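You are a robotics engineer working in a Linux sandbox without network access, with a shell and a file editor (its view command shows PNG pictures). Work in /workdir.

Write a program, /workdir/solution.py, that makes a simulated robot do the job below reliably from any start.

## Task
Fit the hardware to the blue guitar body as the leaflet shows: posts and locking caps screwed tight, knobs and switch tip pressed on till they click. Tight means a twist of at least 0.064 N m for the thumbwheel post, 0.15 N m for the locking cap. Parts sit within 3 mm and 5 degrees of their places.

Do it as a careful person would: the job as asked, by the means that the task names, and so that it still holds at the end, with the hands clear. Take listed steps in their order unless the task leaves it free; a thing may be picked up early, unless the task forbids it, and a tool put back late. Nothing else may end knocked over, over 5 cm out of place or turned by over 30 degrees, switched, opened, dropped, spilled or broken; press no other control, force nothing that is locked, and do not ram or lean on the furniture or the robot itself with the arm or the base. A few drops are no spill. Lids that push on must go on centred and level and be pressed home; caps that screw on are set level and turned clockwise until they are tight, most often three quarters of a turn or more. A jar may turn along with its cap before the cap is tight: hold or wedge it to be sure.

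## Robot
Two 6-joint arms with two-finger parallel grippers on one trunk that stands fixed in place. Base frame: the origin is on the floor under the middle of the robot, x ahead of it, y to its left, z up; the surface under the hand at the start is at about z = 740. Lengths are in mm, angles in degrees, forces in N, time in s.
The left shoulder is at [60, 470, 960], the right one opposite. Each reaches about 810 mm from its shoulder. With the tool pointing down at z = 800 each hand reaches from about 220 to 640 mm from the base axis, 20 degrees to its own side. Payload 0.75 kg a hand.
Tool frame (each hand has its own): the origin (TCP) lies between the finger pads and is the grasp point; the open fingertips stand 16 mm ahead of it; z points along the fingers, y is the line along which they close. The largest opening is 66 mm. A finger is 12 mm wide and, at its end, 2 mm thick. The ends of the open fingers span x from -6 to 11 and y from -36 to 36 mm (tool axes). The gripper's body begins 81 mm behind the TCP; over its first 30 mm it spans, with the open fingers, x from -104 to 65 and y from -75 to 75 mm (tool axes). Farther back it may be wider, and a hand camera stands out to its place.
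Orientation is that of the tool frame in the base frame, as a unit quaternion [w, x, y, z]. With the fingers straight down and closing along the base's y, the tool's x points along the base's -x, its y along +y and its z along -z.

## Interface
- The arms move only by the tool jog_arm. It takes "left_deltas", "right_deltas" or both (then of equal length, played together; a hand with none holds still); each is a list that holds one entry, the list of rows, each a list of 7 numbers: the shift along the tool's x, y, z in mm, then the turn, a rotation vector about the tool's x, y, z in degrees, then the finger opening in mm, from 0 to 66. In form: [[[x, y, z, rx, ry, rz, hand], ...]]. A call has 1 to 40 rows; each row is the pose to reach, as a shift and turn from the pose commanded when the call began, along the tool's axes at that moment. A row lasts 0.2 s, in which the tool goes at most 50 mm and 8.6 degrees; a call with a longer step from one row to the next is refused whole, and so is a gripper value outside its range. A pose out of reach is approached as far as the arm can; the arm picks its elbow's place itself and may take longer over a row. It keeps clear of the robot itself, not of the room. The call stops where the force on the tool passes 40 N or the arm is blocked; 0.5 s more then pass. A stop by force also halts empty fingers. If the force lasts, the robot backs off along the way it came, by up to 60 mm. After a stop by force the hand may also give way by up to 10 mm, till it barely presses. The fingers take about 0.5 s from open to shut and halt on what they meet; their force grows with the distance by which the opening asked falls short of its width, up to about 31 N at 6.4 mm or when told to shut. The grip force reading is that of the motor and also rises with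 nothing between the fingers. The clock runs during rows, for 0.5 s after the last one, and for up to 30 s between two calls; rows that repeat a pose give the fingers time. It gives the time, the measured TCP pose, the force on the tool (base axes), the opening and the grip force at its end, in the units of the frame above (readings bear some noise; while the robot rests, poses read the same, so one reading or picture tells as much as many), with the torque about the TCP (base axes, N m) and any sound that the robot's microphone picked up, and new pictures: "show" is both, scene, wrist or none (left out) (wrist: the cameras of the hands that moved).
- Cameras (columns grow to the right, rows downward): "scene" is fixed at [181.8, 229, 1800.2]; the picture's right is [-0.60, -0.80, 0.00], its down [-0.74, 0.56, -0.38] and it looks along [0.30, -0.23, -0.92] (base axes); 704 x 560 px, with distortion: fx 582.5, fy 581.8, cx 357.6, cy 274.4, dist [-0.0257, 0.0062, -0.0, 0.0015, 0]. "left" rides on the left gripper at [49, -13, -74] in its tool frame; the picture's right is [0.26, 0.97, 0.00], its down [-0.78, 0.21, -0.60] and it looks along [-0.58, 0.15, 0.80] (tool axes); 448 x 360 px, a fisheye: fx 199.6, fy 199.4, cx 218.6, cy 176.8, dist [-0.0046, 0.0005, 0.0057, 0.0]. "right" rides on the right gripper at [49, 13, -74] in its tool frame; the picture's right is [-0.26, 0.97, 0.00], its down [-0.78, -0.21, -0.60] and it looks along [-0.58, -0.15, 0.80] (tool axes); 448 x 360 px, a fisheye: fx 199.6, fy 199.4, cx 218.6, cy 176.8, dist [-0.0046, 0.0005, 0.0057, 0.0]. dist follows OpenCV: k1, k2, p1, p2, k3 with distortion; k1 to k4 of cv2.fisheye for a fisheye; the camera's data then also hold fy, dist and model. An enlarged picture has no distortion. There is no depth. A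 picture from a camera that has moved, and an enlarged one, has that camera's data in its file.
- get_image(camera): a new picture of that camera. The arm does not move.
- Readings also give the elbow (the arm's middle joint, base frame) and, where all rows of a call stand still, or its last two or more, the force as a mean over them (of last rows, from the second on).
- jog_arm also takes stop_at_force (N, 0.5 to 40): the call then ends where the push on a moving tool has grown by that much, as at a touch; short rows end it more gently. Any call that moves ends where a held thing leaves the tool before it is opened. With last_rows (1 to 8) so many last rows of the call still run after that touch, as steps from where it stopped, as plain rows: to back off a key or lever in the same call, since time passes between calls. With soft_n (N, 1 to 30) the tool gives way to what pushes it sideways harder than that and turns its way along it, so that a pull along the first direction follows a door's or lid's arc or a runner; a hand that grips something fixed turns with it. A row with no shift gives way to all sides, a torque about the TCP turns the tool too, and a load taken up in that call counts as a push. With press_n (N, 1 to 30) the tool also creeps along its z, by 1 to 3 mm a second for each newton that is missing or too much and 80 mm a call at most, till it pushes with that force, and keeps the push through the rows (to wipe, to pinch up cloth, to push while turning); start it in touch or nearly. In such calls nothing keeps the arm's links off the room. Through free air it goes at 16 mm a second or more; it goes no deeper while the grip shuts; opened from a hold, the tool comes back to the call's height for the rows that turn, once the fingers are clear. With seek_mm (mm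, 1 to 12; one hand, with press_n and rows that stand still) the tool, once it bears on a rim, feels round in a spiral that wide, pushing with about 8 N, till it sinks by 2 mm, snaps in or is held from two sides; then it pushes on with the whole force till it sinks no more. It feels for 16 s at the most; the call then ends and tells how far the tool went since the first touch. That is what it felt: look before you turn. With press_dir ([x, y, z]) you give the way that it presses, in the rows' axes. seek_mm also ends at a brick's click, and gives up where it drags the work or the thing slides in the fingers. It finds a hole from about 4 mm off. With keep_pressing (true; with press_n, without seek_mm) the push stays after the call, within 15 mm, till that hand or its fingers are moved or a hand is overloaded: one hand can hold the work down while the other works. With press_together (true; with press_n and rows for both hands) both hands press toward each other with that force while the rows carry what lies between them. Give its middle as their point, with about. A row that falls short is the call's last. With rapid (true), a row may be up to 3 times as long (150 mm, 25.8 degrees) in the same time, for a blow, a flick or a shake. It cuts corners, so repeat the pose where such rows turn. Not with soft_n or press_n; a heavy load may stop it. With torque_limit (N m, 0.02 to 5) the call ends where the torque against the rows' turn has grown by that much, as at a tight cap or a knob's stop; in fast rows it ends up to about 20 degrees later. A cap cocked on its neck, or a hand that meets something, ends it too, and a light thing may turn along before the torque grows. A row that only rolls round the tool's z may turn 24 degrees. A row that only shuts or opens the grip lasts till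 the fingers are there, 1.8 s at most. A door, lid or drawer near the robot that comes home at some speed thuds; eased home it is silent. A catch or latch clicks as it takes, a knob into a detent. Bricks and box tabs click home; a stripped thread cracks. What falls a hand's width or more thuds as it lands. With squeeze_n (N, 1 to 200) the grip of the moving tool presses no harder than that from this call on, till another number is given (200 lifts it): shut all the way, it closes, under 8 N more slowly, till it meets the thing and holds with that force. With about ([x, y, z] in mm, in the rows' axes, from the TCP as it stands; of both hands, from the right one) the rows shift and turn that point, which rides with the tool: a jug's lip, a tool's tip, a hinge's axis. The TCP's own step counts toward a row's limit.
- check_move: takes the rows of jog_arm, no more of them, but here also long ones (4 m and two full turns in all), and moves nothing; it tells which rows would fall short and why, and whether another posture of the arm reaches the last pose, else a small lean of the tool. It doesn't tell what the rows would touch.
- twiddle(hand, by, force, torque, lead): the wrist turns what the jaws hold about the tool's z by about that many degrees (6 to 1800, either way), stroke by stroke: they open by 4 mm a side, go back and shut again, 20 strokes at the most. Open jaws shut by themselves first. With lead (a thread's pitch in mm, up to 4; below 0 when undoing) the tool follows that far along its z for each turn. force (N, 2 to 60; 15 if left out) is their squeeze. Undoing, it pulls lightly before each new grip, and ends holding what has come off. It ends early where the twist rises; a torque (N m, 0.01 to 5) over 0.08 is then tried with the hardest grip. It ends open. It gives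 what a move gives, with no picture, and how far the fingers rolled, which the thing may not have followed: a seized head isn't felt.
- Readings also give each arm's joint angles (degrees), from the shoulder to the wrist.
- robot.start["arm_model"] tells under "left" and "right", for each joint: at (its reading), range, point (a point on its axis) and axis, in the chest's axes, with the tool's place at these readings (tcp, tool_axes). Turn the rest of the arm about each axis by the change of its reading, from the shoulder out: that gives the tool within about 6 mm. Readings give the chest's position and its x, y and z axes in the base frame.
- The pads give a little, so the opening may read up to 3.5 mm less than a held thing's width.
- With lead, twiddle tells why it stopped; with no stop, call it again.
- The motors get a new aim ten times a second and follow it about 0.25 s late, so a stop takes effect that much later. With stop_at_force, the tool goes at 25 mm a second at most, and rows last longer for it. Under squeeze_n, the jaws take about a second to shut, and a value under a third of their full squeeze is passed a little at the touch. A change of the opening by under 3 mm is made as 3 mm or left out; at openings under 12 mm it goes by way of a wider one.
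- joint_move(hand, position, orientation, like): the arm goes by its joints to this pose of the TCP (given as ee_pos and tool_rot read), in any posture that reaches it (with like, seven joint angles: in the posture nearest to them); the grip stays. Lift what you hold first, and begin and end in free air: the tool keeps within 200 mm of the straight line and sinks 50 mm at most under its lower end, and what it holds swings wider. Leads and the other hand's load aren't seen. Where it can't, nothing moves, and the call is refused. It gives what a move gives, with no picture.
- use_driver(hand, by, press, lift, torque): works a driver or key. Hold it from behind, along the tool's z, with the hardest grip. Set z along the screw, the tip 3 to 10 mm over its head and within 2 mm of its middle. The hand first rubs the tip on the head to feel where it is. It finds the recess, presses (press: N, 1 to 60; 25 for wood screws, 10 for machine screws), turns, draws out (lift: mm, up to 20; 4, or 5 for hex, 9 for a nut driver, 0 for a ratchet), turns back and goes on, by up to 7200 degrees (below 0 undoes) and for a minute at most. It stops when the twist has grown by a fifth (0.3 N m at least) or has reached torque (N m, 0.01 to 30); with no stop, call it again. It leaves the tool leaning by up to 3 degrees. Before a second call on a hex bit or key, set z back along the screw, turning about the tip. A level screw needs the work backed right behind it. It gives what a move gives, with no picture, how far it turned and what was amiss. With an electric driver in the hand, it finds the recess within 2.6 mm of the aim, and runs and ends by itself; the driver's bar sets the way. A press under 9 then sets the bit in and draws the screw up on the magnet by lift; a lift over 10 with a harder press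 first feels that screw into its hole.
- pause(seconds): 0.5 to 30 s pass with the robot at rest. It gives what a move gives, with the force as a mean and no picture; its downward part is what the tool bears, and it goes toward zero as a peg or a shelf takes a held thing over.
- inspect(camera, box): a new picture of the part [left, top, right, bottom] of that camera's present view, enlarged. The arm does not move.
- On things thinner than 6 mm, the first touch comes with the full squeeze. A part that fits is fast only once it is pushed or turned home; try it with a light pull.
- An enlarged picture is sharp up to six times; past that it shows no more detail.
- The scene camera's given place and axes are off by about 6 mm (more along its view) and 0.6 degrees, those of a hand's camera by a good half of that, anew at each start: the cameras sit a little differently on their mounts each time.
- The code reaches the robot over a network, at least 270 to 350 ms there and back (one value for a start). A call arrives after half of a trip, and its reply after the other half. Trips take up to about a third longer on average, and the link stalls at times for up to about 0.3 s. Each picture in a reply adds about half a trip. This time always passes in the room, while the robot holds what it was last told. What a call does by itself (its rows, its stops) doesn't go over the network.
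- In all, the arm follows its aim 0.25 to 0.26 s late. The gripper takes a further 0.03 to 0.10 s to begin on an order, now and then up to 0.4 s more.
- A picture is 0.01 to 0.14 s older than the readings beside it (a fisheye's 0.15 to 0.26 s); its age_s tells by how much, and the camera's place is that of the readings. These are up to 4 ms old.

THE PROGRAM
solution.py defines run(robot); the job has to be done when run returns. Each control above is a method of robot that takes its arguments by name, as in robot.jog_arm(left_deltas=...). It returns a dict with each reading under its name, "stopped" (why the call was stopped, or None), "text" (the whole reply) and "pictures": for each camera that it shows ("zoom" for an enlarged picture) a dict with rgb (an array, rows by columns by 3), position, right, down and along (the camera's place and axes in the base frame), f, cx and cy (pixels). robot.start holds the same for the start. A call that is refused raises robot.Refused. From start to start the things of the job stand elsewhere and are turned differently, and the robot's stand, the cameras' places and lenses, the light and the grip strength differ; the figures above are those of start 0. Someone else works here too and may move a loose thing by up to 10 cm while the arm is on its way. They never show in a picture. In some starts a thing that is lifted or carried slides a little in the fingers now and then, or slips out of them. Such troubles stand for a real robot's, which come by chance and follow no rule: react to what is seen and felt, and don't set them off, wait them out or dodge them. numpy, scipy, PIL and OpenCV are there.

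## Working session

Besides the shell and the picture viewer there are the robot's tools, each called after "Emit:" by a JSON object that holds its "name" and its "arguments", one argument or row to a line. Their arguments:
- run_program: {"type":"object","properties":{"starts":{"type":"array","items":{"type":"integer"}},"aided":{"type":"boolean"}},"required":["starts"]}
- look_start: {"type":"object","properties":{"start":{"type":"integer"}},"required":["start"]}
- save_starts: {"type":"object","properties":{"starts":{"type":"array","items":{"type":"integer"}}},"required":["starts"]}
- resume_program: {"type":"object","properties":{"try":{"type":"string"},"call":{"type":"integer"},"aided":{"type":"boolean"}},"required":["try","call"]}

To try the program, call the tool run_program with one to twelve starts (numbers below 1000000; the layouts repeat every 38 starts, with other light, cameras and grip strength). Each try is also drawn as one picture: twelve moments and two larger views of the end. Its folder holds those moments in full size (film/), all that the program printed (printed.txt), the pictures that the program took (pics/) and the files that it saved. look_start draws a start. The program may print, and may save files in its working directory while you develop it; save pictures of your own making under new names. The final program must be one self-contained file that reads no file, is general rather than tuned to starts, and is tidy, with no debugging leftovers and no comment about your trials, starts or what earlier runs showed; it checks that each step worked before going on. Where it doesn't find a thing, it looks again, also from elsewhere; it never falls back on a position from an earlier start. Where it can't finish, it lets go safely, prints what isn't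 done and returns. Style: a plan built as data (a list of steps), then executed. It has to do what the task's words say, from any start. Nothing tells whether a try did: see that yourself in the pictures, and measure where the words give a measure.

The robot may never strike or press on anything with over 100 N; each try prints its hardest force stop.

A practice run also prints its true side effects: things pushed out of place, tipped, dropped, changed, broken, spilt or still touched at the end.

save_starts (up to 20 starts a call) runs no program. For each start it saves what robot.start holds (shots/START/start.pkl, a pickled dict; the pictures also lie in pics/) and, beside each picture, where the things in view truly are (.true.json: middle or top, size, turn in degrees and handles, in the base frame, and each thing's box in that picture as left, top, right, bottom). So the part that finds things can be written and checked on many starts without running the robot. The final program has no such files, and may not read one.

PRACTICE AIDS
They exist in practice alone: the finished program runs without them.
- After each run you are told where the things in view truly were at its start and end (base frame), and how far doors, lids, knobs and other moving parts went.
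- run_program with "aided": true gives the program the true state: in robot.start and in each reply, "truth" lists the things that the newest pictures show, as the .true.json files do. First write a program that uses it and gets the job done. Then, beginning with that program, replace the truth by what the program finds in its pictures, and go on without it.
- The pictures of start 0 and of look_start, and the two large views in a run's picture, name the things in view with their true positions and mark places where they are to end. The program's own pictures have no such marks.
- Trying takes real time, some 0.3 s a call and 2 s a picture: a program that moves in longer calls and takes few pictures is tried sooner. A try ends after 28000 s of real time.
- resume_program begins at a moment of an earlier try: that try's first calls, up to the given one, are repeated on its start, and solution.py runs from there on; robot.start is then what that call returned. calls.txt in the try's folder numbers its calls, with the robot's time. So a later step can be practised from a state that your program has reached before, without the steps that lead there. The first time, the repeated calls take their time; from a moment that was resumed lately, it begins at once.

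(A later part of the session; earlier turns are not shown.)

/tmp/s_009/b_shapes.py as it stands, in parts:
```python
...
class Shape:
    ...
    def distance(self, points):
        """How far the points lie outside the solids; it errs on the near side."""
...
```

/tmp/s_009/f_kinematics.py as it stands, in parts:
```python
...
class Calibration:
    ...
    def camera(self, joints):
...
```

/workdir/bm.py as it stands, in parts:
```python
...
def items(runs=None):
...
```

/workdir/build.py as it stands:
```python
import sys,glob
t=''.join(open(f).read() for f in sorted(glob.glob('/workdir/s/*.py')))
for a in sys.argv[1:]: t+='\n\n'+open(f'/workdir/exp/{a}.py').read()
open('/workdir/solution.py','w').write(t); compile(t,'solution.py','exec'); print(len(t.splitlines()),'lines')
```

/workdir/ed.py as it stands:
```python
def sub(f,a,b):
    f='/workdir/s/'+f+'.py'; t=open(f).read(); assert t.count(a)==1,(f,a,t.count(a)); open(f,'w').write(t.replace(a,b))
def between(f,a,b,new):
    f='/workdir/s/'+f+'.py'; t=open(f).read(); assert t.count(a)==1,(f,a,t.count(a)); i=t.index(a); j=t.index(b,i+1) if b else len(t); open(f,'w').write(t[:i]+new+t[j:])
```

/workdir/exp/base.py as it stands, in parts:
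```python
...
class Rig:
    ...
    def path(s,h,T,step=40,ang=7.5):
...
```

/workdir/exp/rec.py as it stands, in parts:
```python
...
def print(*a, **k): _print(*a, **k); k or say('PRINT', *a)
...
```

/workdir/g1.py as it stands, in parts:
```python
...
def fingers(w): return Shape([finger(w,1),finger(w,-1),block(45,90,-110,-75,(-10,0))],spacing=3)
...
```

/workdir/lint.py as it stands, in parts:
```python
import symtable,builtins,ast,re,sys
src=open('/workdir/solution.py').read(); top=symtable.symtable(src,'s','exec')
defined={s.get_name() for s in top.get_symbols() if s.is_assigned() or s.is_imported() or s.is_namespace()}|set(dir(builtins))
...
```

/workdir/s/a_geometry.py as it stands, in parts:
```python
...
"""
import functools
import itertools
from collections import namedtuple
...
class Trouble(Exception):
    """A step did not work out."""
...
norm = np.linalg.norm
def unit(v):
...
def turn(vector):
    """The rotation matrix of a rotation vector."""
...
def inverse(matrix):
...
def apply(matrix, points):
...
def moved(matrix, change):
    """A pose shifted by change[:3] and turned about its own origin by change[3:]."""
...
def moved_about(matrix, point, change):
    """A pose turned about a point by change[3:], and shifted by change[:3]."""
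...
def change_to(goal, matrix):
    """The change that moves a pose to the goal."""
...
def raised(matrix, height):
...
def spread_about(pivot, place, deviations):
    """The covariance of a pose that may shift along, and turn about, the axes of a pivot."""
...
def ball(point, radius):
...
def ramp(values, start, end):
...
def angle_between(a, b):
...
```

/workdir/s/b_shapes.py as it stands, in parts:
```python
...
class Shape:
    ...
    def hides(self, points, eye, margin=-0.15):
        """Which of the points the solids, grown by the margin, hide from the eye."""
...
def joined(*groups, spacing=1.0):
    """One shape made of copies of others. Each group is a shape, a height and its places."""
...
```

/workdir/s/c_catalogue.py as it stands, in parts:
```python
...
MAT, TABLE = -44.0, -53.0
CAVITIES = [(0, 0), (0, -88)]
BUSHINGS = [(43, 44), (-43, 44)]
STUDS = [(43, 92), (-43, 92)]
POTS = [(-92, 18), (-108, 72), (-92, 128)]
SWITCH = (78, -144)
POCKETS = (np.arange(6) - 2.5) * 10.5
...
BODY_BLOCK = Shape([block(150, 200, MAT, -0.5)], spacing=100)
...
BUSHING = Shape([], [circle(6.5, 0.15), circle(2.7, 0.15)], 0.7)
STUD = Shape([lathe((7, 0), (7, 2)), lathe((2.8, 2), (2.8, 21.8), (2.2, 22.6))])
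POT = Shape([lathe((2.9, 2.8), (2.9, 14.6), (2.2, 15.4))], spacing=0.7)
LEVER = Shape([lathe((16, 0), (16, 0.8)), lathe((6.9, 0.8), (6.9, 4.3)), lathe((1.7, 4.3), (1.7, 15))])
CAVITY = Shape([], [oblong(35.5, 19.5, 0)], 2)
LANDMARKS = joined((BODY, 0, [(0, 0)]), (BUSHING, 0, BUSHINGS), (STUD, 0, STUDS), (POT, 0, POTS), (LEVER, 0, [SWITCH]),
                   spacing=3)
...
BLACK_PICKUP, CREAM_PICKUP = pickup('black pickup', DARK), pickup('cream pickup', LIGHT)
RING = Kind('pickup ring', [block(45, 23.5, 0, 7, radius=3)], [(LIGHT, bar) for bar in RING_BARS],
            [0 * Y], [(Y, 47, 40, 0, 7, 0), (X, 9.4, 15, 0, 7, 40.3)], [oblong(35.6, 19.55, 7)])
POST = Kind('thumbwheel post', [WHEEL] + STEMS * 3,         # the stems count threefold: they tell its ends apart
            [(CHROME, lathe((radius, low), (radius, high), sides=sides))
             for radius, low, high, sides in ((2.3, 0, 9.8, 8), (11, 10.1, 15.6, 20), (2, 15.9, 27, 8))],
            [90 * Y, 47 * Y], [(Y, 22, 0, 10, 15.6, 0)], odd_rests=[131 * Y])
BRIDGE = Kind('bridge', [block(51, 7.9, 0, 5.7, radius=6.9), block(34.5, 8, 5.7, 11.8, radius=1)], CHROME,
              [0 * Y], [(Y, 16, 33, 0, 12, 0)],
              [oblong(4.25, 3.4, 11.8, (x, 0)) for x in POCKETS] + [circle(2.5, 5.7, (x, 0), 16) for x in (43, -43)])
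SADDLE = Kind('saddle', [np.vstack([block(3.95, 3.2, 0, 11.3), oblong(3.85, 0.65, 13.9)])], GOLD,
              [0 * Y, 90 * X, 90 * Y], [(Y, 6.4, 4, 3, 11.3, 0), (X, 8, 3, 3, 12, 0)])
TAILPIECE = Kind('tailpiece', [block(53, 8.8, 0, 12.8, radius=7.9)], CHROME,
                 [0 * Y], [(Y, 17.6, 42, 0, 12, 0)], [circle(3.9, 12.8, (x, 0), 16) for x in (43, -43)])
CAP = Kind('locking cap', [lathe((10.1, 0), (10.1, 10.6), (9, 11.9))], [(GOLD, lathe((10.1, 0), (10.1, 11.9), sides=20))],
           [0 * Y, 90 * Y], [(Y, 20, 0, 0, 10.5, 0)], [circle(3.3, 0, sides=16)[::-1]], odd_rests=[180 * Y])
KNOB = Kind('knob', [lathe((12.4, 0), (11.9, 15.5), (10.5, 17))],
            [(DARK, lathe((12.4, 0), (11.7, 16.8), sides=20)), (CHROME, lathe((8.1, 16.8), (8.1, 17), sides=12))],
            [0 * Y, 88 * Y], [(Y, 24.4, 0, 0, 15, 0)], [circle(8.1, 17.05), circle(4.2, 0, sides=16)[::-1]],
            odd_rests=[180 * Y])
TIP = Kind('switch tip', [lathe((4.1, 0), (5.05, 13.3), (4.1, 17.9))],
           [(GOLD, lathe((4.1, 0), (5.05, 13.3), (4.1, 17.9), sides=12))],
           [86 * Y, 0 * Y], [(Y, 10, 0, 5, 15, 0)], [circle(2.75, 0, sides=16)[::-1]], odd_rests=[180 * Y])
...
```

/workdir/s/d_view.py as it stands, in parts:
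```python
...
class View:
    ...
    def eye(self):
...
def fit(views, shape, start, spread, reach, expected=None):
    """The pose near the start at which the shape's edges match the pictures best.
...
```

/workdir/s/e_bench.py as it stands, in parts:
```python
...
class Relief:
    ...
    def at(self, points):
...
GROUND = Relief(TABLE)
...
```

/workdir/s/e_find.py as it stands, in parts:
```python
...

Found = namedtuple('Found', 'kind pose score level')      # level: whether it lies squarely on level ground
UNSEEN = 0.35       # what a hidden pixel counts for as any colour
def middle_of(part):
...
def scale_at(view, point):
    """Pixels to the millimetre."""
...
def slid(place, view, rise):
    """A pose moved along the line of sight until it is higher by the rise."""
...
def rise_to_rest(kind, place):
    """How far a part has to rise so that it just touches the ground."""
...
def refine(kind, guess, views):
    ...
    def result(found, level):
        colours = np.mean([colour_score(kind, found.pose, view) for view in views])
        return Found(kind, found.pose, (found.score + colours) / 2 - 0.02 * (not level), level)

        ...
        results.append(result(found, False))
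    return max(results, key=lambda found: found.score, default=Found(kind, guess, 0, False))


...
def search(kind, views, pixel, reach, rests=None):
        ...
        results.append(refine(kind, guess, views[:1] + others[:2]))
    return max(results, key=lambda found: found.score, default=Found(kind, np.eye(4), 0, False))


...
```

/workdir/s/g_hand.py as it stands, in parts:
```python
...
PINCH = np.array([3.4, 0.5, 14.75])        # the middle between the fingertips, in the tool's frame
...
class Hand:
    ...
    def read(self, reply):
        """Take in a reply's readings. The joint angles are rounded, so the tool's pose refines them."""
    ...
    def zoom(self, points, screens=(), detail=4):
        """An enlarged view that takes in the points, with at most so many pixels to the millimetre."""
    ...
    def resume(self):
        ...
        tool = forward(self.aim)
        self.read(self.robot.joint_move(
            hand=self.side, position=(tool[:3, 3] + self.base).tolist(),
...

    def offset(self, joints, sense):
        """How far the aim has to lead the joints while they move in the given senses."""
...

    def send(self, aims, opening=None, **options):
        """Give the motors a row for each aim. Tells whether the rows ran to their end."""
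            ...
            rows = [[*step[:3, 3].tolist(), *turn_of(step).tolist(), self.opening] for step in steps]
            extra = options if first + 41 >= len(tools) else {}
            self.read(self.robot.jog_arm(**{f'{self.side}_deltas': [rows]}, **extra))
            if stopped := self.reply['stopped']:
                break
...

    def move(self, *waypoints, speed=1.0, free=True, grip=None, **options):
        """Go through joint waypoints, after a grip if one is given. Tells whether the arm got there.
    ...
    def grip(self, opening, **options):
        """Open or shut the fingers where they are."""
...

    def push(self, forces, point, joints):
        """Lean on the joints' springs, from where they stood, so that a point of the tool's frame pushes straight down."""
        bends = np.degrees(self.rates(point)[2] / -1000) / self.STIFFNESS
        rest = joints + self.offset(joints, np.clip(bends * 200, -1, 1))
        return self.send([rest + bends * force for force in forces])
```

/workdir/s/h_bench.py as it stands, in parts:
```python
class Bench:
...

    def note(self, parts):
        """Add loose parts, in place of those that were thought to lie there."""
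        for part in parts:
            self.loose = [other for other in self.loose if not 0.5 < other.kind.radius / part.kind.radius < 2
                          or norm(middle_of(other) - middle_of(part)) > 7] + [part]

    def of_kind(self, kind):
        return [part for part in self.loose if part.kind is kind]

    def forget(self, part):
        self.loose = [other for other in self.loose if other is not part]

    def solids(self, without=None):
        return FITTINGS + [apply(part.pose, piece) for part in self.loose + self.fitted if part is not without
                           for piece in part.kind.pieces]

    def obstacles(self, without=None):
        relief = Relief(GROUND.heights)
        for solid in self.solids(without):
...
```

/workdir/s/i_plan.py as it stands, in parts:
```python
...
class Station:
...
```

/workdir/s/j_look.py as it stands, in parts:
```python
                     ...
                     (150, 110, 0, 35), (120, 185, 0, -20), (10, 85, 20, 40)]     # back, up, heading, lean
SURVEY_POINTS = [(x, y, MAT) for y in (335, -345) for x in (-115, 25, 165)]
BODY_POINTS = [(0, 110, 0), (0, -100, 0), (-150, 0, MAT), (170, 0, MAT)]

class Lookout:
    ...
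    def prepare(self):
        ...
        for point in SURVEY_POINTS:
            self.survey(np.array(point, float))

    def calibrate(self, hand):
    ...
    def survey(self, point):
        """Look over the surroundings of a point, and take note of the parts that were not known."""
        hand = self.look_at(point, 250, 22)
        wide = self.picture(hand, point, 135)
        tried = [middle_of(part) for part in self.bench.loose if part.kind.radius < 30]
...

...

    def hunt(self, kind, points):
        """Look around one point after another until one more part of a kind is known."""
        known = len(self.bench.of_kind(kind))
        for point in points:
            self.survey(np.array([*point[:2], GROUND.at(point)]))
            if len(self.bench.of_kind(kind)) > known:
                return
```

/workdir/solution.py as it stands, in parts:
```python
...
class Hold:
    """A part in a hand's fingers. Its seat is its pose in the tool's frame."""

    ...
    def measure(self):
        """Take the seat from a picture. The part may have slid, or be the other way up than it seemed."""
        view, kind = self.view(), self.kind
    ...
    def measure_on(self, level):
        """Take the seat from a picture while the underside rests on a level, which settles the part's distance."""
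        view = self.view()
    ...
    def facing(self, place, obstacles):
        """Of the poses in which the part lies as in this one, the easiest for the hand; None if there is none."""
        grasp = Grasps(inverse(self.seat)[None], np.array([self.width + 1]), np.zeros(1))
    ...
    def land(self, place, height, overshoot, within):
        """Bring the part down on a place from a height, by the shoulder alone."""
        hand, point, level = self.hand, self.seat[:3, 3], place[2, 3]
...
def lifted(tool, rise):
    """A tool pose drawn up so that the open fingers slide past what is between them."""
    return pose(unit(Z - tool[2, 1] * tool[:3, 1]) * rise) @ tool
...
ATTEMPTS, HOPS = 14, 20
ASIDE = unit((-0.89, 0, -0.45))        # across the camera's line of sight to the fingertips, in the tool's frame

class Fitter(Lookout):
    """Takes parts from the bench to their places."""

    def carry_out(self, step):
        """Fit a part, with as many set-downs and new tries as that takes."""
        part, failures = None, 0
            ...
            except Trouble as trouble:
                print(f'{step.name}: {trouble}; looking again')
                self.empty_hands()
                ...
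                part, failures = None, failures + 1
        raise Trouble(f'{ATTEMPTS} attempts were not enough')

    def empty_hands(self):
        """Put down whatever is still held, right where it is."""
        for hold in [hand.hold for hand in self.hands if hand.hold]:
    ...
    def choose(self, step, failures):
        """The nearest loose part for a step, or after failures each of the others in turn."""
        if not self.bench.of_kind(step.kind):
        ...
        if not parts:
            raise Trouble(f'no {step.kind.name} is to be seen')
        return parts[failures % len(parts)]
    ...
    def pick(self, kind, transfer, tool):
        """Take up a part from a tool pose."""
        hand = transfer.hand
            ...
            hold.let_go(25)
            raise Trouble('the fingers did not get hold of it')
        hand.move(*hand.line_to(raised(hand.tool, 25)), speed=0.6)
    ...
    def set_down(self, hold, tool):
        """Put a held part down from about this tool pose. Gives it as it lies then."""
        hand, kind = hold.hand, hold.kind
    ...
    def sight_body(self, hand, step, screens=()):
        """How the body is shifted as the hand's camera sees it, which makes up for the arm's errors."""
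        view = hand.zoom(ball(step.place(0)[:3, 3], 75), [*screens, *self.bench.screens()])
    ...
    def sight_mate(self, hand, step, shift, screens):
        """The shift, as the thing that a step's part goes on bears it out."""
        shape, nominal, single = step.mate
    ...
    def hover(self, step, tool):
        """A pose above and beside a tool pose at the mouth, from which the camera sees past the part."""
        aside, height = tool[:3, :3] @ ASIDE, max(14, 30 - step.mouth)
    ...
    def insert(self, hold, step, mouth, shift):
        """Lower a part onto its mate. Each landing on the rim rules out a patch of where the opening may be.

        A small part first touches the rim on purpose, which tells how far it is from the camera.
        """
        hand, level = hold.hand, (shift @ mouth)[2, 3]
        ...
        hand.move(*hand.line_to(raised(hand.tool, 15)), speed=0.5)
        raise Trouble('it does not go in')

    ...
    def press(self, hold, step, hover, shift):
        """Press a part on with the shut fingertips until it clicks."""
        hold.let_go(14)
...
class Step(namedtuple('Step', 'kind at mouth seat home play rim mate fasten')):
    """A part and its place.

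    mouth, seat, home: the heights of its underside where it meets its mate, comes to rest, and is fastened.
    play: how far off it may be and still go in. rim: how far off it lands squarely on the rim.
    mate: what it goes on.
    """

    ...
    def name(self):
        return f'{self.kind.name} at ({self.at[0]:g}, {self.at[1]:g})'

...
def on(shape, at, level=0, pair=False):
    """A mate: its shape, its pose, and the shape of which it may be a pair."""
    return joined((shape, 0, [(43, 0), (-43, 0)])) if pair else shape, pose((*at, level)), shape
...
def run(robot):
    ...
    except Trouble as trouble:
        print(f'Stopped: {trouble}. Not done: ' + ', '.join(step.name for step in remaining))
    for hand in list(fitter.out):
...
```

```bash
cd /workdir && cp -r s s_before9 && cat > /tmp/e1.py <<'EOF'
import sys; sys.path.insert(0,'/workdir')
from ed import *
# ---- finding
sub('e_find',"Found = namedtuple('Found', 'kind pose score level')      # level: whether it lies squarely on level ground",
 "Found = namedtuple('Found', 'kind pose score mated', defaults=[False])      # mated: whether it is on its place")
sub('e_find',"- 0.02 * (not level), level)","- 0.02 * (not level))")
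sub('e_find',"default=Found(kind, guess, 0, False))","default=Found(kind, guess, 0))")
sub('e_find',"default=Found(kind, np.eye(4), 0, False))","default=Found(kind, np.eye(4), 0))")
# ---- bench
between('h_bench',"    def note(self, parts):","    def of_kind(",'''    def note(self, parts):
        """Add loose parts, in place of those that were thought to lie there."""
        def displaces(part, other):
            if 0.5 < other.kind.radius / part.kind.radius < 2:
                return norm(middle_of(other) - middle_of(part)) < 7
            back = inverse(part.pose)
            return other.kind.radius < part.kind.radius and part.kind.screen.hides(
                apply(back, [middle_of(other)]), apply(back, middle_of(other) - 99 * Z), 1)[0]

        for part in parts:
            self.loose = [other for other in self.loose if not displaces(part, other)] + [part]

    def mate(self, part=None):
        """Note the one part that is on its place but not yet fitted, or that there is none."""
        self.loose = [other for other in self.loose if not other.mated] + [part] * (part is not None)
        return part

''')
# ---- hand
between('g_hand',"        self.read(self.robot.joint_move(","    def offset(",'''        with contextlib.suppress(self.robot.Refused):
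            self.read(self.robot.joint_move(
                hand=self.side, position=(tool[:3, 3] + self.base).tolist(),
                orientation=np.roll(Rotation.from_matrix(tool[:3, :3]).as_quat(), 1).tolist()))

''')
sub('a_geometry',"import functools\n","import contextlib\nimport functools\n")
between('g_hand',"            extra = options if","            if stopped :=",'''            extra = {name: value for name, value in options.items() if name != 'show' or first + 41 >= len(tools)}
            try:
                self.read(self.robot.jog_arm(**{f'{self.side}_deltas': [rows]}, **extra))
            except self.robot.Refused as refusal:
                self.aim = None
                raise Trouble(f'a move was refused ({refusal})') from refusal
''')
between('g_hand',"    def push(self",None,'''    def push(self, forces, point, joints):
        """Lean on the joints' springs, from these angles, so that a point of the tool's frame pushes straight down."""
        bends = np.degrees(self.rates(point)[2] / -1000) / self.STIFFNESS
        rest = joints + self.offset(joints, np.clip(bends * 200, -1, 1))
        return self.send([rest + bends * force for force in forces])

    def bear_down(self, forces, point, travel):
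        """Push straight down harder and harder, until there is a click or the point gives way too far."""
        start, force, joints = self.tool, 3, self.joints
        for harder in forces:
            if not self.push([*np.linspace(force, harder, 4), harder, harder], point, joints):
                return
            force, way = harder, apply(self.tool, point) - apply(start, point)
            joints = self.within_reach(raised(start, way[2]))
            if self.clicked or norm(way[:2]) > 4 or -way[2] > travel:
                break
        self.push(np.linspace(force, 0, 4), point, joints)
''')
# ---- looking
sub('j_look',"BODY_POINTS = [(0, 110, 0), (0, -100, 0), (-150, 0, MAT), (170, 0, MAT)]",
'''INNER_POINTS = [(0, 110), (0, -100), (-150, 0), (170, 0), (-130, 170), (170, 170), (-130, -180), (170, -180)]
OUTER_POINTS = [(x, side * y) for side in (1, -1) for x, y in ((280, 230), (280, 410), (90, 490), (-100, 490))]
HUNTING_GROUNDS = SURVEY_POINTS + INNER_POINTS + OUTER_POINTS''')
sub('j_look',"SURVEY_POINTS = [(x, y, MAT) for","SURVEY_POINTS = [(x, y) for")
sub('j_look',"            self.survey(np.array(point, float))\n","            self.survey(point)\n")
sub('j_look',"        hand = self.look_at(point, 250, 22)\n","        point = np.array([*point[:2], GROUND.at(point)], float)\n        hand = self.look_at(point, 250, 22)\n")
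between('j_look',"    def hunt(",None,'''    def hunt(self, kind, points):
        """Look around one point after another until one more part of a kind is known. Gives that part."""
        known = len(self.bench.of_kind(kind))
        for point in points:
            with contextlib.suppress(Trouble):
                self.survey(point)
            if len(self.bench.of_kind(kind)) > known:
                return self.bench.of_kind(kind)[-1]
        return None
''')
EOF
python3 /tmp/e1.py && cat > s/k_work.py <<'EOF'


# ------------------------------------------------------------------- holding

FULL_SQUEEZE = 200
SLIDES = [np.eye(6)[axis] * amount for axis, size in ((0, 3.5), (2, 3.5), (4, 15)) for amount in (size, -size)]


class Hold:
    """A part in a hand's fingers. Its seat is its pose in the tool's frame."""

    def __init__(self, hand, kind, seat):
        self.hand, self.kind, self.seat, self.width = hand, kind, seat, hand.width

    @property
    def pose(self):
        return self.hand.tool @ self.seat

    @property
    def height(self):
        return self.pose[2, 3]

    @property
    def screen(self):
        return self.kind.screen, self.pose, 1

    @property
    def grasp(self):
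        return Grasps(inverse(self.seat)[None], np.array([self.width + 1]), np.zeros(1))

    def tool_for(self, place):
        return place @ inverse(self.seat)

    def turned_from(self, seat):
        return norm(change_to(self.seat, seat)[3:])

    def view(self):
        return self.hand.zoom(ball(apply(self.pose, self.kind.middle), self.kind.radius + 8), detail=8)

    def measure(self):
        """Take the seat from a picture. The part may have slid, or be the other way up than it seemed."""
        view, kind = self.view(), self.kind
        pivot, place = view.tool @ pose(PINCH), view.tool @ self.seat
        starts = [place] + [pivot @ moved(np.eye(4), slide) @ inverse(pivot) @ place for slide in SLIDES]
        if kind.round:
            starts.append(moved_about(place, apply(place, Z * np.mean(kind.grips[0][3:5])), np.r_[0, 0, 0, 180 * place[:3, 1]]))
        same, *others = [fit([view], kind.shape, start, spread_about(pivot, start, [1.5, 0.2, 1, 2, 4, 2]),
                             2.5 * scale_at(view, place[:3, 3])) for start in starts]
        other = max(others, key=lambda found: found.score)
        self.seat = inverse(view.tool) @ (other if other.score > same.score + 0.07 else same).pose

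    def measure_on(self, level):
        """Take the seat from a picture while the underside rests on a level, which settles the part's distance."""
        view = self.view()
        place = slid(self.pose, view, level - self.height)
        found = fit([view], self.kind.shape, place, [1, 1, 0.1, 1.5, 1.5, 1.5], 1.5 * scale_at(view, place[:3, 3]))
        if found.score < 0.45:
            self.measure()
        else:
            self.seat = inverse(view.tool) @ found.pose

    def facing(self, place, obstacles):
        """Of the poses in which the part lies as in this one, the easiest for the hand; None if there is none."""
        station = Station(self.kind, place, [self.hand], self.grasp, watched=True, slack=15).check(obstacles)
        return station.best_place() if np.isfinite(station.costs.min()) else None

    def land(self, place, height, overshoot, within):
        """Bring the part down on a place from a height, by the shoulder alone."""
        hand, point, level = self.hand, self.seat[:3, 3], place[2, 3]
        hand.settle(self.tool_for(pose(-height * hand.dip(point)) @ place), point, within)
        hand.sink(self.height - level + overshoot, point)
        if self.height > level + 0.5:
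            hand.sink(self.height - level + overshoot + 1, point)

    def lower(self, level):
        """Lower the part straight to a level, or until something stops it."""
        hand, before = self.hand, np.inf
        entry = raised(hand.tool, -self.height)
        while level + 0.5 < self.height < before - 1:
            before = self.height
            hand.move(*hand.line_to(raised(entry, max(level - 2, before - 7))), speed=0.3, free=False)

    def let_go(self, rise):
        hand, tool = self.hand, self.hand.tool
        hand.hold = None
        hand.move(*hand.line_to(lifted(tool, rise)), speed=0.6, grip=self.width + 1 + 2 * GAP)


def lifted(tool, rise):
    """A tool pose drawn up so that the open fingers slide past what is between them."""
    return pose(unit(Z - tool[2, 1] * tool[:3, 1]) * rise) @ tool


# ------------------------------------------------------------------- fitting

ATTEMPTS, HOPS = 16, 16
ASIDE = unit((-0.89, 0, -0.45))        # across the camera's line of sight to the fingertips, in the tool's frame


class Fitter(Lookout):
    """Takes parts from the bench to their places."""

    spot = np.zeros(3)          # where the part in work last was

    def carry_out(self, step):
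        """Fit a part, with as many set-downs and new tries as that takes."""
        part, failures, self.looks = None, 0, []
        for _ in range(ATTEMPTS):
            part = part or self.choose(step, failures)
            self.spot = middle_of(part)
            try:
                if step.bears(part, step.seat):
                    if step.fasten(self, part, step):
                        self.bench.mate(None)
                        self.bench.fitted.append(Found(step.kind, step.place(step.home), 1))
                        return
                    part = self.examine(step)
                part = self.advance(part, step)
            except Trouble as trouble:
                print(f'{step.name}: {trouble}; looking again')
                self.empty_hands()
                part, failures = self.track_down(step), failures + 1
        raise Trouble(f'{ATTEMPTS} attempts were not enough')

    def empty_hands(self):
        """Put down whatever is still held, right where it is."""
        for hold in [hand.hold for hand in self.hands if hand.hold]:
            with contextlib.suppress(Trouble):
                hold.lower(TABLE - 30)
            hold.let_go(28)

    def choose(self, step, failures):
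        """The nearest loose part for a step, or after failures each of the others in turn."""
        if not self.bench.of_kind(step.kind):
            self.hunt(step.kind, sorted(HUNTING_GROUNDS, key=lambda point: norm(point - self.spot[:2])) * 2)
        parts = sorted(self.bench.of_kind(step.kind), key=lambda part: norm(middle_of(part)[:2] - step.at))
        if not parts:
            raise Trouble(f'no {step.kind.name} is to be seen')
        return parts[failures % len(parts)]

    def track_down(self, step):
        """Look for a part that went astray: on its place if it was near there, and around where it last was."""
        if norm(self.spot[:2] - step.at) < 30 + step.kind.radius:
            with contextlib.suppress(Trouble):
                return self.examine(step)
        self.hunt(step.kind, [self.spot] * 2)
        return None

    def advance(self, part, step):
        """Take a part one leg of its way. Gives it as it lies afterwards."""
        kind = part.kind
        try:
            transfer = plan(part, step.place(step.seat), self.hands, self.bench.obstacles(part))
        except Trouble:
            self.bench.forget(part)
            raise
        hand, tool = transfer.hand, transfer.source @ transfer.grasp
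        self.travel(hand, lifted(tool, 28), opening=max(transfer.opening, 36))
        if part.mated:
            found, tool = part, self.sight_body(hand, step, [(kind.screen, part.pose, 2)]) @ tool
        else:
            found, view = self.look_again(hand, part)
            place = nearest_alike(kind, found.pose, part.pose)
            if angle_between(place[:3, 2], part.pose[:3, 2]) > 8 or norm(change_to(place, part.pose)[3:]) > 10:
                return found
            expected = pose(part.pose[:3, 3], place[:3, :3]) if norm(middle_of(found) - middle_of(part)) < 5 else place
            tool = fit([view], kind.shape, place, [1.2, 1.2, 0.7, 0.5, 0.5, 3], 5, expected).pose @ inverse(part.pose) @ tool
        self.bench.forget(found)
        try:
            hold = self.pick(kind, transfer, tool)
            if not transfer.final:
                return self.set_down(hold, transfer.target @ transfer.grasp)
            self.put_on(hold, step)
        except Trouble as trouble:
            self.spot = apply(hand.tool, PINCH)
            if not hand.hold:
                raise
            print(f'{step.name}: {trouble}; setting it aside')
            return self.set_aside(hand.hold)
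        return self.examine(step)

    def pick(self, kind, transfer, tool):
        """Take up a part from a tool pose."""
        hand = transfer.hand
        hand.move(*hand.line_to(lifted(tool, 14)), opening=transfer.opening)
        hand.move(*hand.line_to(tool), speed=0.4)
        hand.settle(tool)
        hand.grip(0, squeeze_n=FULL_SQUEEZE)
        seat = pose((apply(inverse(hand.tool), apply(tool, PINCH)) - PINCH) * [1, 0, 1]) @ inverse(transfer.grasp)
        hand.hold = hold = Hold(hand, kind, seat)
        if abs(hand.width - transfer.width + 1) > 4:
            hold.let_go(25)
            raise Trouble('the fingers did not get hold of it')
        hand.move(*hand.line_to(raised(hand.tool, 25)), speed=0.6)
        hold.measure()
        return hold

    def set_down(self, hold, tool):
        """Put a held part down from about this tool pose. Gives it as it lies then."""
        hand, kind = hold.hand, hold.kind
        tool = raised(tool, rise_to_rest(kind, tool @ hold.seat))
        self.travel(hand, raised(tool, 14))
        hand.move(*hand.line_to(raised(tool, 2)), speed=0.4)
        hand.sink(hand.tool[2, 3] - tool[2, 3] + 2.5, hold.seat[:3, 3])
        place = hold.pose
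        hold.let_go(28)
        return self.look_again(hand, Found(kind, place, 1))[0]

    def set_aside(self, hold):
        """Put a held part down where that is easiest with the grasp that it has."""
        obstacles = self.bench.obstacles()
        stations = [station.check(obstacles) for station in resting_stations(hold.kind, obstacles, [hold.hand], hold.grasp)]
        stations = [station for station in stations if np.isfinite(station.costs.min())]
        if not stations:
            raise Trouble('there is no place to set it down')
        place = min(stations, key=lambda station: station.costs.min()).best_place()
        self.spot = place[:3, 3]
        return self.set_down(hold, hold.tool_for(place))

    def sight_body(self, hand, step, screens=()):
        """How the body is shifted as the hand's camera sees it, which makes up for the arm's errors."""
        view = hand.zoom(ball(step.place(0)[:3, 3], 110), [*screens, *self.bench.screens()])
        found = fit([view], LANDMARKS, np.eye(4), spread_about(pose(view.eye), np.eye(4), [1, 1, 1, 0.2, 0.2, 0.2]), 7)
        return found.pose if found.score > 0.4 else np.eye(4)

    def sight_mate(self, hand, step, shift, screens):
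        """The shift, as the thing that a step's part goes on bears it out."""
        shape, nominal, single = step.mate
        view = hand.zoom(apply(nominal, shape.points * 1.3), [*screens, *self.bench.screens(single)], detail=6)
        found = fit([view], shape, shift @ nominal, [0.5, 0.5, 0.15, 0.1, 0.1, 0.5], 1.2 * scale_at(view, nominal[:3, 3]))
        return found.pose @ inverse(nominal) if found.seen > 12 and found.score > 0.3 else shift

    def put_on(self, hold, step):
        """Take a held part to its place, put it on and let go."""
        hand = hold.hand
        for _ in range(2):
            place = hold.facing(step.place(step.seat), self.bench.obstacles())
            if place is None:
                raise Trouble('it cannot be put on as it is held')
            mouth, before = raised(place, step.mouth - step.seat), hold.seat
            self.travel(hand, self.hover(step, hold.tool_for(mouth)))
            hold.measure()
            if hold.turned_from(before) < 8:
                break
        else:
            raise Trouble('it keeps turning in the fingers')
        shift = self.sight_mate(hand, step, self.sight_body(hand, step, [hold.screen]), [hold.screen])
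        for each in self.hands:
            each.clicked = False
        self.insert(hold, step, mouth, shift)
        self.spot = hold.pose[:3, 3]
        hold.let_go(14)
        self.bench.mate(Found(step.kind, step.place(step.seat), 1, True))

    def hover(self, step, tool):
        """A pose above and beside a tool pose at the mouth, from which the camera sees past the part."""
        aside, height = tool[:3, :3] @ ASIDE, max(14, 30 - step.mouth)
        return pose(Z * height + aside * [1, 1, 0] * max(min(step.kind.radius, 26) + 4 - height * aside[2], 0)) @ tool

    def insert(self, hold, step, mouth, shift):
        """Lower a part onto its mate. Each landing on the rim rules out a patch of where the opening may be.

        A small part first touches the rim on purpose, which tells how far it is from the camera.
        """
        hand, level, seat = hold.hand, (shift @ mouth)[2, 3], hold.seat
        offsets = np.mgrid[-2:2:41j, -2:2:41j, 0:1].reshape(3, -1).T
        odds = np.exp(-0.5 * (norm(offsets, axis=1) / 0.45) ** 2)
        first = hold.tool_for(shift @ mouth @ pose(Y * step.rim))
        hand.move(*hand.line_to(raised(first, 14))[:-1], hand.within_reach(raised(first, 4)), speed=0.4)
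        if step.rim:
            hold.land(shift @ mouth @ pose(Y * step.rim), 4, 6.5, (0.6, 1.5, 3))
            hold.measure_on(level if hold.height > level - 4.5 else hold.height)
            shift = self.sight_mate(hand, step, shift, [hold.screen])
        for _ in range(HOPS):
            if hold.height < level - 1:
                hand.move(*hand.line_to(raised(hand.tool, level - hold.height + 2)), speed=0.3, free=False)
            if hold.turned_from(seat) > 15:
                break
            best = offsets[cv2.GaussianBlur(odds.reshape(41, 41), (0, 0), 10 * step.play).argmax()]
            hold.land(pose(best) @ shift @ mouth, 2.5, 4.5, (step.play, 1.2, min(60 * step.play / step.kind.radius, 1.5)))
            if hold.height < level - 0.6 and self.sinks_in(hold, step, shift @ mouth):
                return
            hold.measure_on(level if hold.height > level - (0.3 if step.rim else 2) else hold.height)
            shift = self.sight_mate(hand, step, shift, [hold.screen])
            tried = (hold.pose - shift @ mouth)[:3, 3] * [1, 1, 0]
            odds *= 1 - 0.85 * ramp(abs(offsets - tried).max(axis=1), step.play + 0.2, step.play - 0.1)
        hand.move(*hand.line_to(raised(hand.tool, level - hold.height + 15)), speed=0.5)
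        raise Trouble('it does not go in')

    def sinks_in(self, hold, step, mouth):
        """Take a part on down from the mouth. Tells whether it went in."""
        depth = step.mouth - step.seat
        if step.snug:
            hold.hand.bear_down((6, 10, 14, 18), hold.seat[:3, 3], depth + 2)
        else:
            hold.lower(mouth[2, 3] - depth)
        way = (hold.pose - mouth)[:3, 3]
        return hold.hand.clicked or (-way[2] > (2 if step.snug else 0.6 * depth)
                                     and norm(way[:2]) < np.clip(0.45 * step.kind.radius, 3.5, 7))

    def sight_place(self, step):
        """A slanting view of a step's place, its camera set right by the body's landmarks."""
        kind, place = step.kind, step.place(step.seat)
        hand = self.look_at(apply(place, kind.middle), 125 + kind.radius / 2, 42)
        shift = self.sight_body(hand, step, [(kind.screen, place, 3)])
        view = hand.zoom(ball(apply(shift @ place, kind.middle), kind.radius + 14),
                         [(BODY_BLOCK, np.eye(4), 0), *self.bench.screens()], detail=6)
        view.camera = inverse(shift) @ view.camera
        return view

    def examine(self, step):
        """See how a part sits on its place, from up to three sides if it does not sit well. Gives the part."""
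        kind, views = step.kind, []
        levels = np.linspace(step.home, step.mouth, int(step.mouth - step.home) // 3 + 2)
        starts = [step.place(level) for level in levels]
        slants = [moved(step.place((step.seat + step.mouth) / 2), np.r_[0, 0, 0, side * axis * 10])
                  for axis in (X, Y) for side in (1, -1)]
        while len(views) < 3:
            views.append(self.sight_place(step))
            reach = 2 * scale_at(views[0], starts[0][:3, 3])
            fits = [fit(views, kind.shape, start, [0.4, 0.4, 1.5, 1.5, 1.5, 1], reach) for start in starts]
            if len(views) == 3:
                fits += [fit(views, kind.shape, start, [2, 2, 2, 6, 6, 3], 2 * reach) for start in starts[-1:] + slants]
            best = max(fits, key=lambda found: found.score - 0.005 * abs(found.pose[2, 3] - step.seat))
            part = Found(kind, best.pose, best.score, True)
            if part.score > 0.45 and step.bears(part, step.seat):
                break
        if self.bench.mate(part if part.score > 0.4 else None) is None:
            raise Trouble('it is not on its place')
        return part

    # The ways to fasten a part that sits on its mate. Each tells whether it is fast.

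    def lay(self, part, step):
        return True

    def press(self, part, step):
        """Press a part on with the shut fingertips until it clicks."""
        for aside in (0 * X, 0 * X, X, -X):
            if any(hand.clicked for hand in self.hands):
                break
            part = self.examine(step) if aside.any() else part
            top = apply(part.pose, 2 * step.kind.middle)
            hand, tool = best_press(top, self.hands, self.bench.obstacles(part), self.idle())
            tip = apply(inverse(tool), top)
            self.travel(hand, raised(tool, 14), opening=45)
            touch = self.sight_body(hand, step, [(step.kind.screen, part.pose, 2)]) @ tool @ pose(2 * aside)
            hand.move(*hand.line_to(pose(-3 * hand.dip(tip)) @ touch), speed=0.4, grip=0, squeeze_n=FULL_SQUEEZE)
            hand.settle(pose(-3 * hand.dip(tip)) @ touch, tip, (0.6, 1.5, 5))
            hand.sink(8, tip)
            hand.bear_down((13, 18, 23, 28, 32), tip, part.pose[2, 3] - step.home + 4)
            hand.move(*hand.line_to(raised(hand.tool, 14)), speed=0.6)
        return any(hand.clicked for hand in self.hands)

    def screw(self, part, step):
        """Turn a part down in strokes until its twist stops the wrist, then on until the fingers slip on it."""
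        hand, tools = best_stroke(step.kind, step.place(step.home), self.hands, self.bench.obstacles(part))
        opening, turned, stops = step.kind.grips[0][1] + 2 * GAP, 0, 0
        self.travel(hand, raised(tools[0], 16), opening=45)
        tools = self.sight_body(hand, step, [(step.kind.screen, part.pose, 2)]) @ tools
        hand.move(*hand.line_to(lifted(tools[0], 12)), opening=opening)
        hand.move(*hand.line_to(tools[0]), speed=0.4)
        while stops < 2 and turned < 2 * THREAD:
            angle, stopped = self.stroke(hand, tools, opening, squeeze_n=step.squeeze, torque_limit=0.06)
            turned, stops = turned + max(angle, 5), stops + 1 if stopped and (angle < 25 or not stops) else int(stopped)
        for _ in range(3 * (stops == 2)):
            self.stroke(hand, tools[:10], opening, squeeze_n=step.squeeze, speed=0.6)
        hand.move(*hand.line_to(lifted(hand.tool, 14)), speed=0.6)
        return stops == 2 and (turned > 0.75 * THREAD or step.bears(self.examine(step), step.home))

    def stroke(self, hand, tools, opening, **options):
        """Grip, turn along the tool poses, let go and come back. Gives the angle, and whether it was cut short."""
        hand.settle(tools[0], within=(1.3, 1.2, 4))
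        start = hand.tool
        stopped = not hand.move(*map(hand.within_reach, tools[1:]), free=False, grip=0, **options)
        angle, width = norm(change_to(hand.tool, start)[3:]), hand.width
        back = [raised(tool, 3) for tool in tools[min(int(angle / 5), len(tools) - 2):0:-1]] + [tools[0]]
        hand.move(*map(hand.within_reach, back), grip=opening)
        if abs(width + 2 * GAP + 1 - opening) > 4:
            raise Trouble('the fingers did not get hold of it')
        return angle, stopped


# ------------------------------------------------------------------- the plan

THREAD = 1450           # about how far the posts and caps turn until they are home


class Step(namedtuple('Step', 'kind at mouth seat home play rim mate fasten squeeze snug', defaults=[FULL_SQUEEZE, False])):
    """A part and its place.

    mouth, seat, home: the heights of its underside where it meets its mate, is let go, and is fastened.
    play: how far off it may be and still go in. rim: how far off it lands squarely on the rim.
    mate: what it goes on. squeeze: the grip for turning it. snug: whether it has to be pushed on while held.
    """

    @property
    def name(self):
        return f'{self.kind.name} at ({self.at[0]:g}, {self.at[1]:g})'

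    def place(self, level):
        return pose((*self.at, level))

    def bears(self, part, level):
        """Whether a part sits squarely on this place, at the level or below."""
        slack = self.mouth - self.seat if self.snug else max(0.3 * (self.mouth - self.seat), 2.3)
        return (part.mated and part.pose[2, 3] < level + slack and norm(part.pose[:2, 3] - self.at) < 2.5
                and angle_between(part.pose[:3, 2], Z) < 6)


def on(shape, at, level=0, pair=False):
    """A mate: its shape, its pose, and the shape of which it may be a pair."""
    return joined((shape, 0, [(43, 0), (-43, 0)])) if pair else shape, pose((*at, level)), shape


PLAN = [
    Step(BLACK_PICKUP, CAVITIES[0], 0, -16, -16, 0.4, 0, on(CAVITY, CAVITIES[0]), Fitter.lay),
    Step(CREAM_PICKUP, CAVITIES[1], 0, -16, -16, 0.4, 0, on(CAVITY, CAVITIES[1]), Fitter.lay),
    Step(RING, CAVITIES[0], 10, 0, 0, 0.4, 0, on(BLACK_PICKUP.shape, CAVITIES[0], -16), Fitter.lay),
    Step(RING, CAVITIES[1], 10, 0, 0, 0.4, 0, on(CREAM_PICKUP.shape, CAVITIES[1], -16), Fitter.lay),
    *[Step(POST, at, 0.15, -6.2, -9.7, 0.5, 5, on(BUSHING, at), Fitter.screw, squeeze=20) for at in BUSHINGS],
    Step(BRIDGE, (0, 44), 17.3, 6.2, 6.2, 0.5, 0, on(POST.shape, (0, 44), -9.7, pair=True), Fitter.lay),
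    *[Step(SADDLE, (x, 44), 18, 14, 14, 0.3, 5.5, on(BRIDGE.shape, (0, 44), 6.2), Fitter.lay) for x in POCKETS[::-1]],
    Step(TAILPIECE, (0, 92), 22.6, 2, 2, 0.4, 0, on(STUD, (0, 92), pair=True), Fitter.lay),
    *[Step(CAP, at, 22.6, 19.3, 14.8, 0.5, 6.5, on(STUD, at), Fitter.screw) for at in STUDS],
    *[Step(KNOB, at, 15.4, 4.7, 2.3, 0.6, 0, on(POT, at), Fitter.press) for at in POTS],
    Step(TIP, SWITCH, 15, 4.8, 4.8, 0.6, 3, on(LEVER, SWITCH), Fitter.press, snug=True),
]


def run(robot):
    fitter, remaining = Fitter(robot), list(PLAN)
    try:
        fitter.prepare()
        while remaining:
            fitter.carry_out(remaining[0])
            remaining.pop(0)
    except Trouble as trouble:
        print(f'Stopped: {trouble}. Not done: ' + ', '.join(step.name for step in remaining))
    with contextlib.suppress(Trouble):
        fitter.empty_hands()
        for hand in list(fitter.out):
            fitter.park(hand)
EOF
python3 build.py && python3 lint.py; cat lint.py
```

```text
2055 lines
attr? self STIFFNESS 1150
attr? self snug 2018
attr? self SIZE 459
attr? self SPREAD 857
attr? self MOUNT 865
attr? self OFFSET 868
attr? self SPREAD 894
attr? self SPREAD 901
attr? self mouth 2018
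attr? self SPREAD 856
attr? self SHIFT 861
attr? self FLEX 868
attr? self OFFSET 884
attr? self CORNER 472
attr? self mouth 2018
attr? self CORNER 463
attr? self SIZE 473
attr? self SIZE 473
attr? self OFFSET 879
import symtable,builtins,ast,re,sys
src=open('/workdir/solution.py').read(); top=symtable.symtable(src,'s','exec')
defined={s.get_name() for s in top.get_symbols() if s.is_assigned() or s.is_imported() or s.is_namespace()}|set(dir(builtins))
def walk(t):
    for s in t.get_symbols():
        if s.is_global() and s.is_referenced() and s.get_name() not in defined: print('undefined',s.get_name(),'in',t.get_name())
    for c in t.get_children(): walk(c)
walk(top)
tree=ast.parse(src)
names={n.name for n in ast.walk(tree) if isinstance(n,(ast.FunctionDef,ast.ClassDef))}|{n.attr for n in ast.walk(tree) if isinstance(n,ast.Attribute) and isinstance(n.ctx,ast.Store)}|{s.get_name() for s in top.get_symbols() if s.is_assigned()}
if len(sys.argv)>1:
    for n in names:
        if len(re.findall(r'\b'+n+r'\b',src))<2: print('unused',n)
for n in ast.walk(tree):
    if isinstance(n,ast.Attribute) and isinstance(n.value,ast.Name) and n.value.id in('self','hand','hold','fitter') and n.attr not in names: print('attr?',n.value.id,n.attr,n.lineno)
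```

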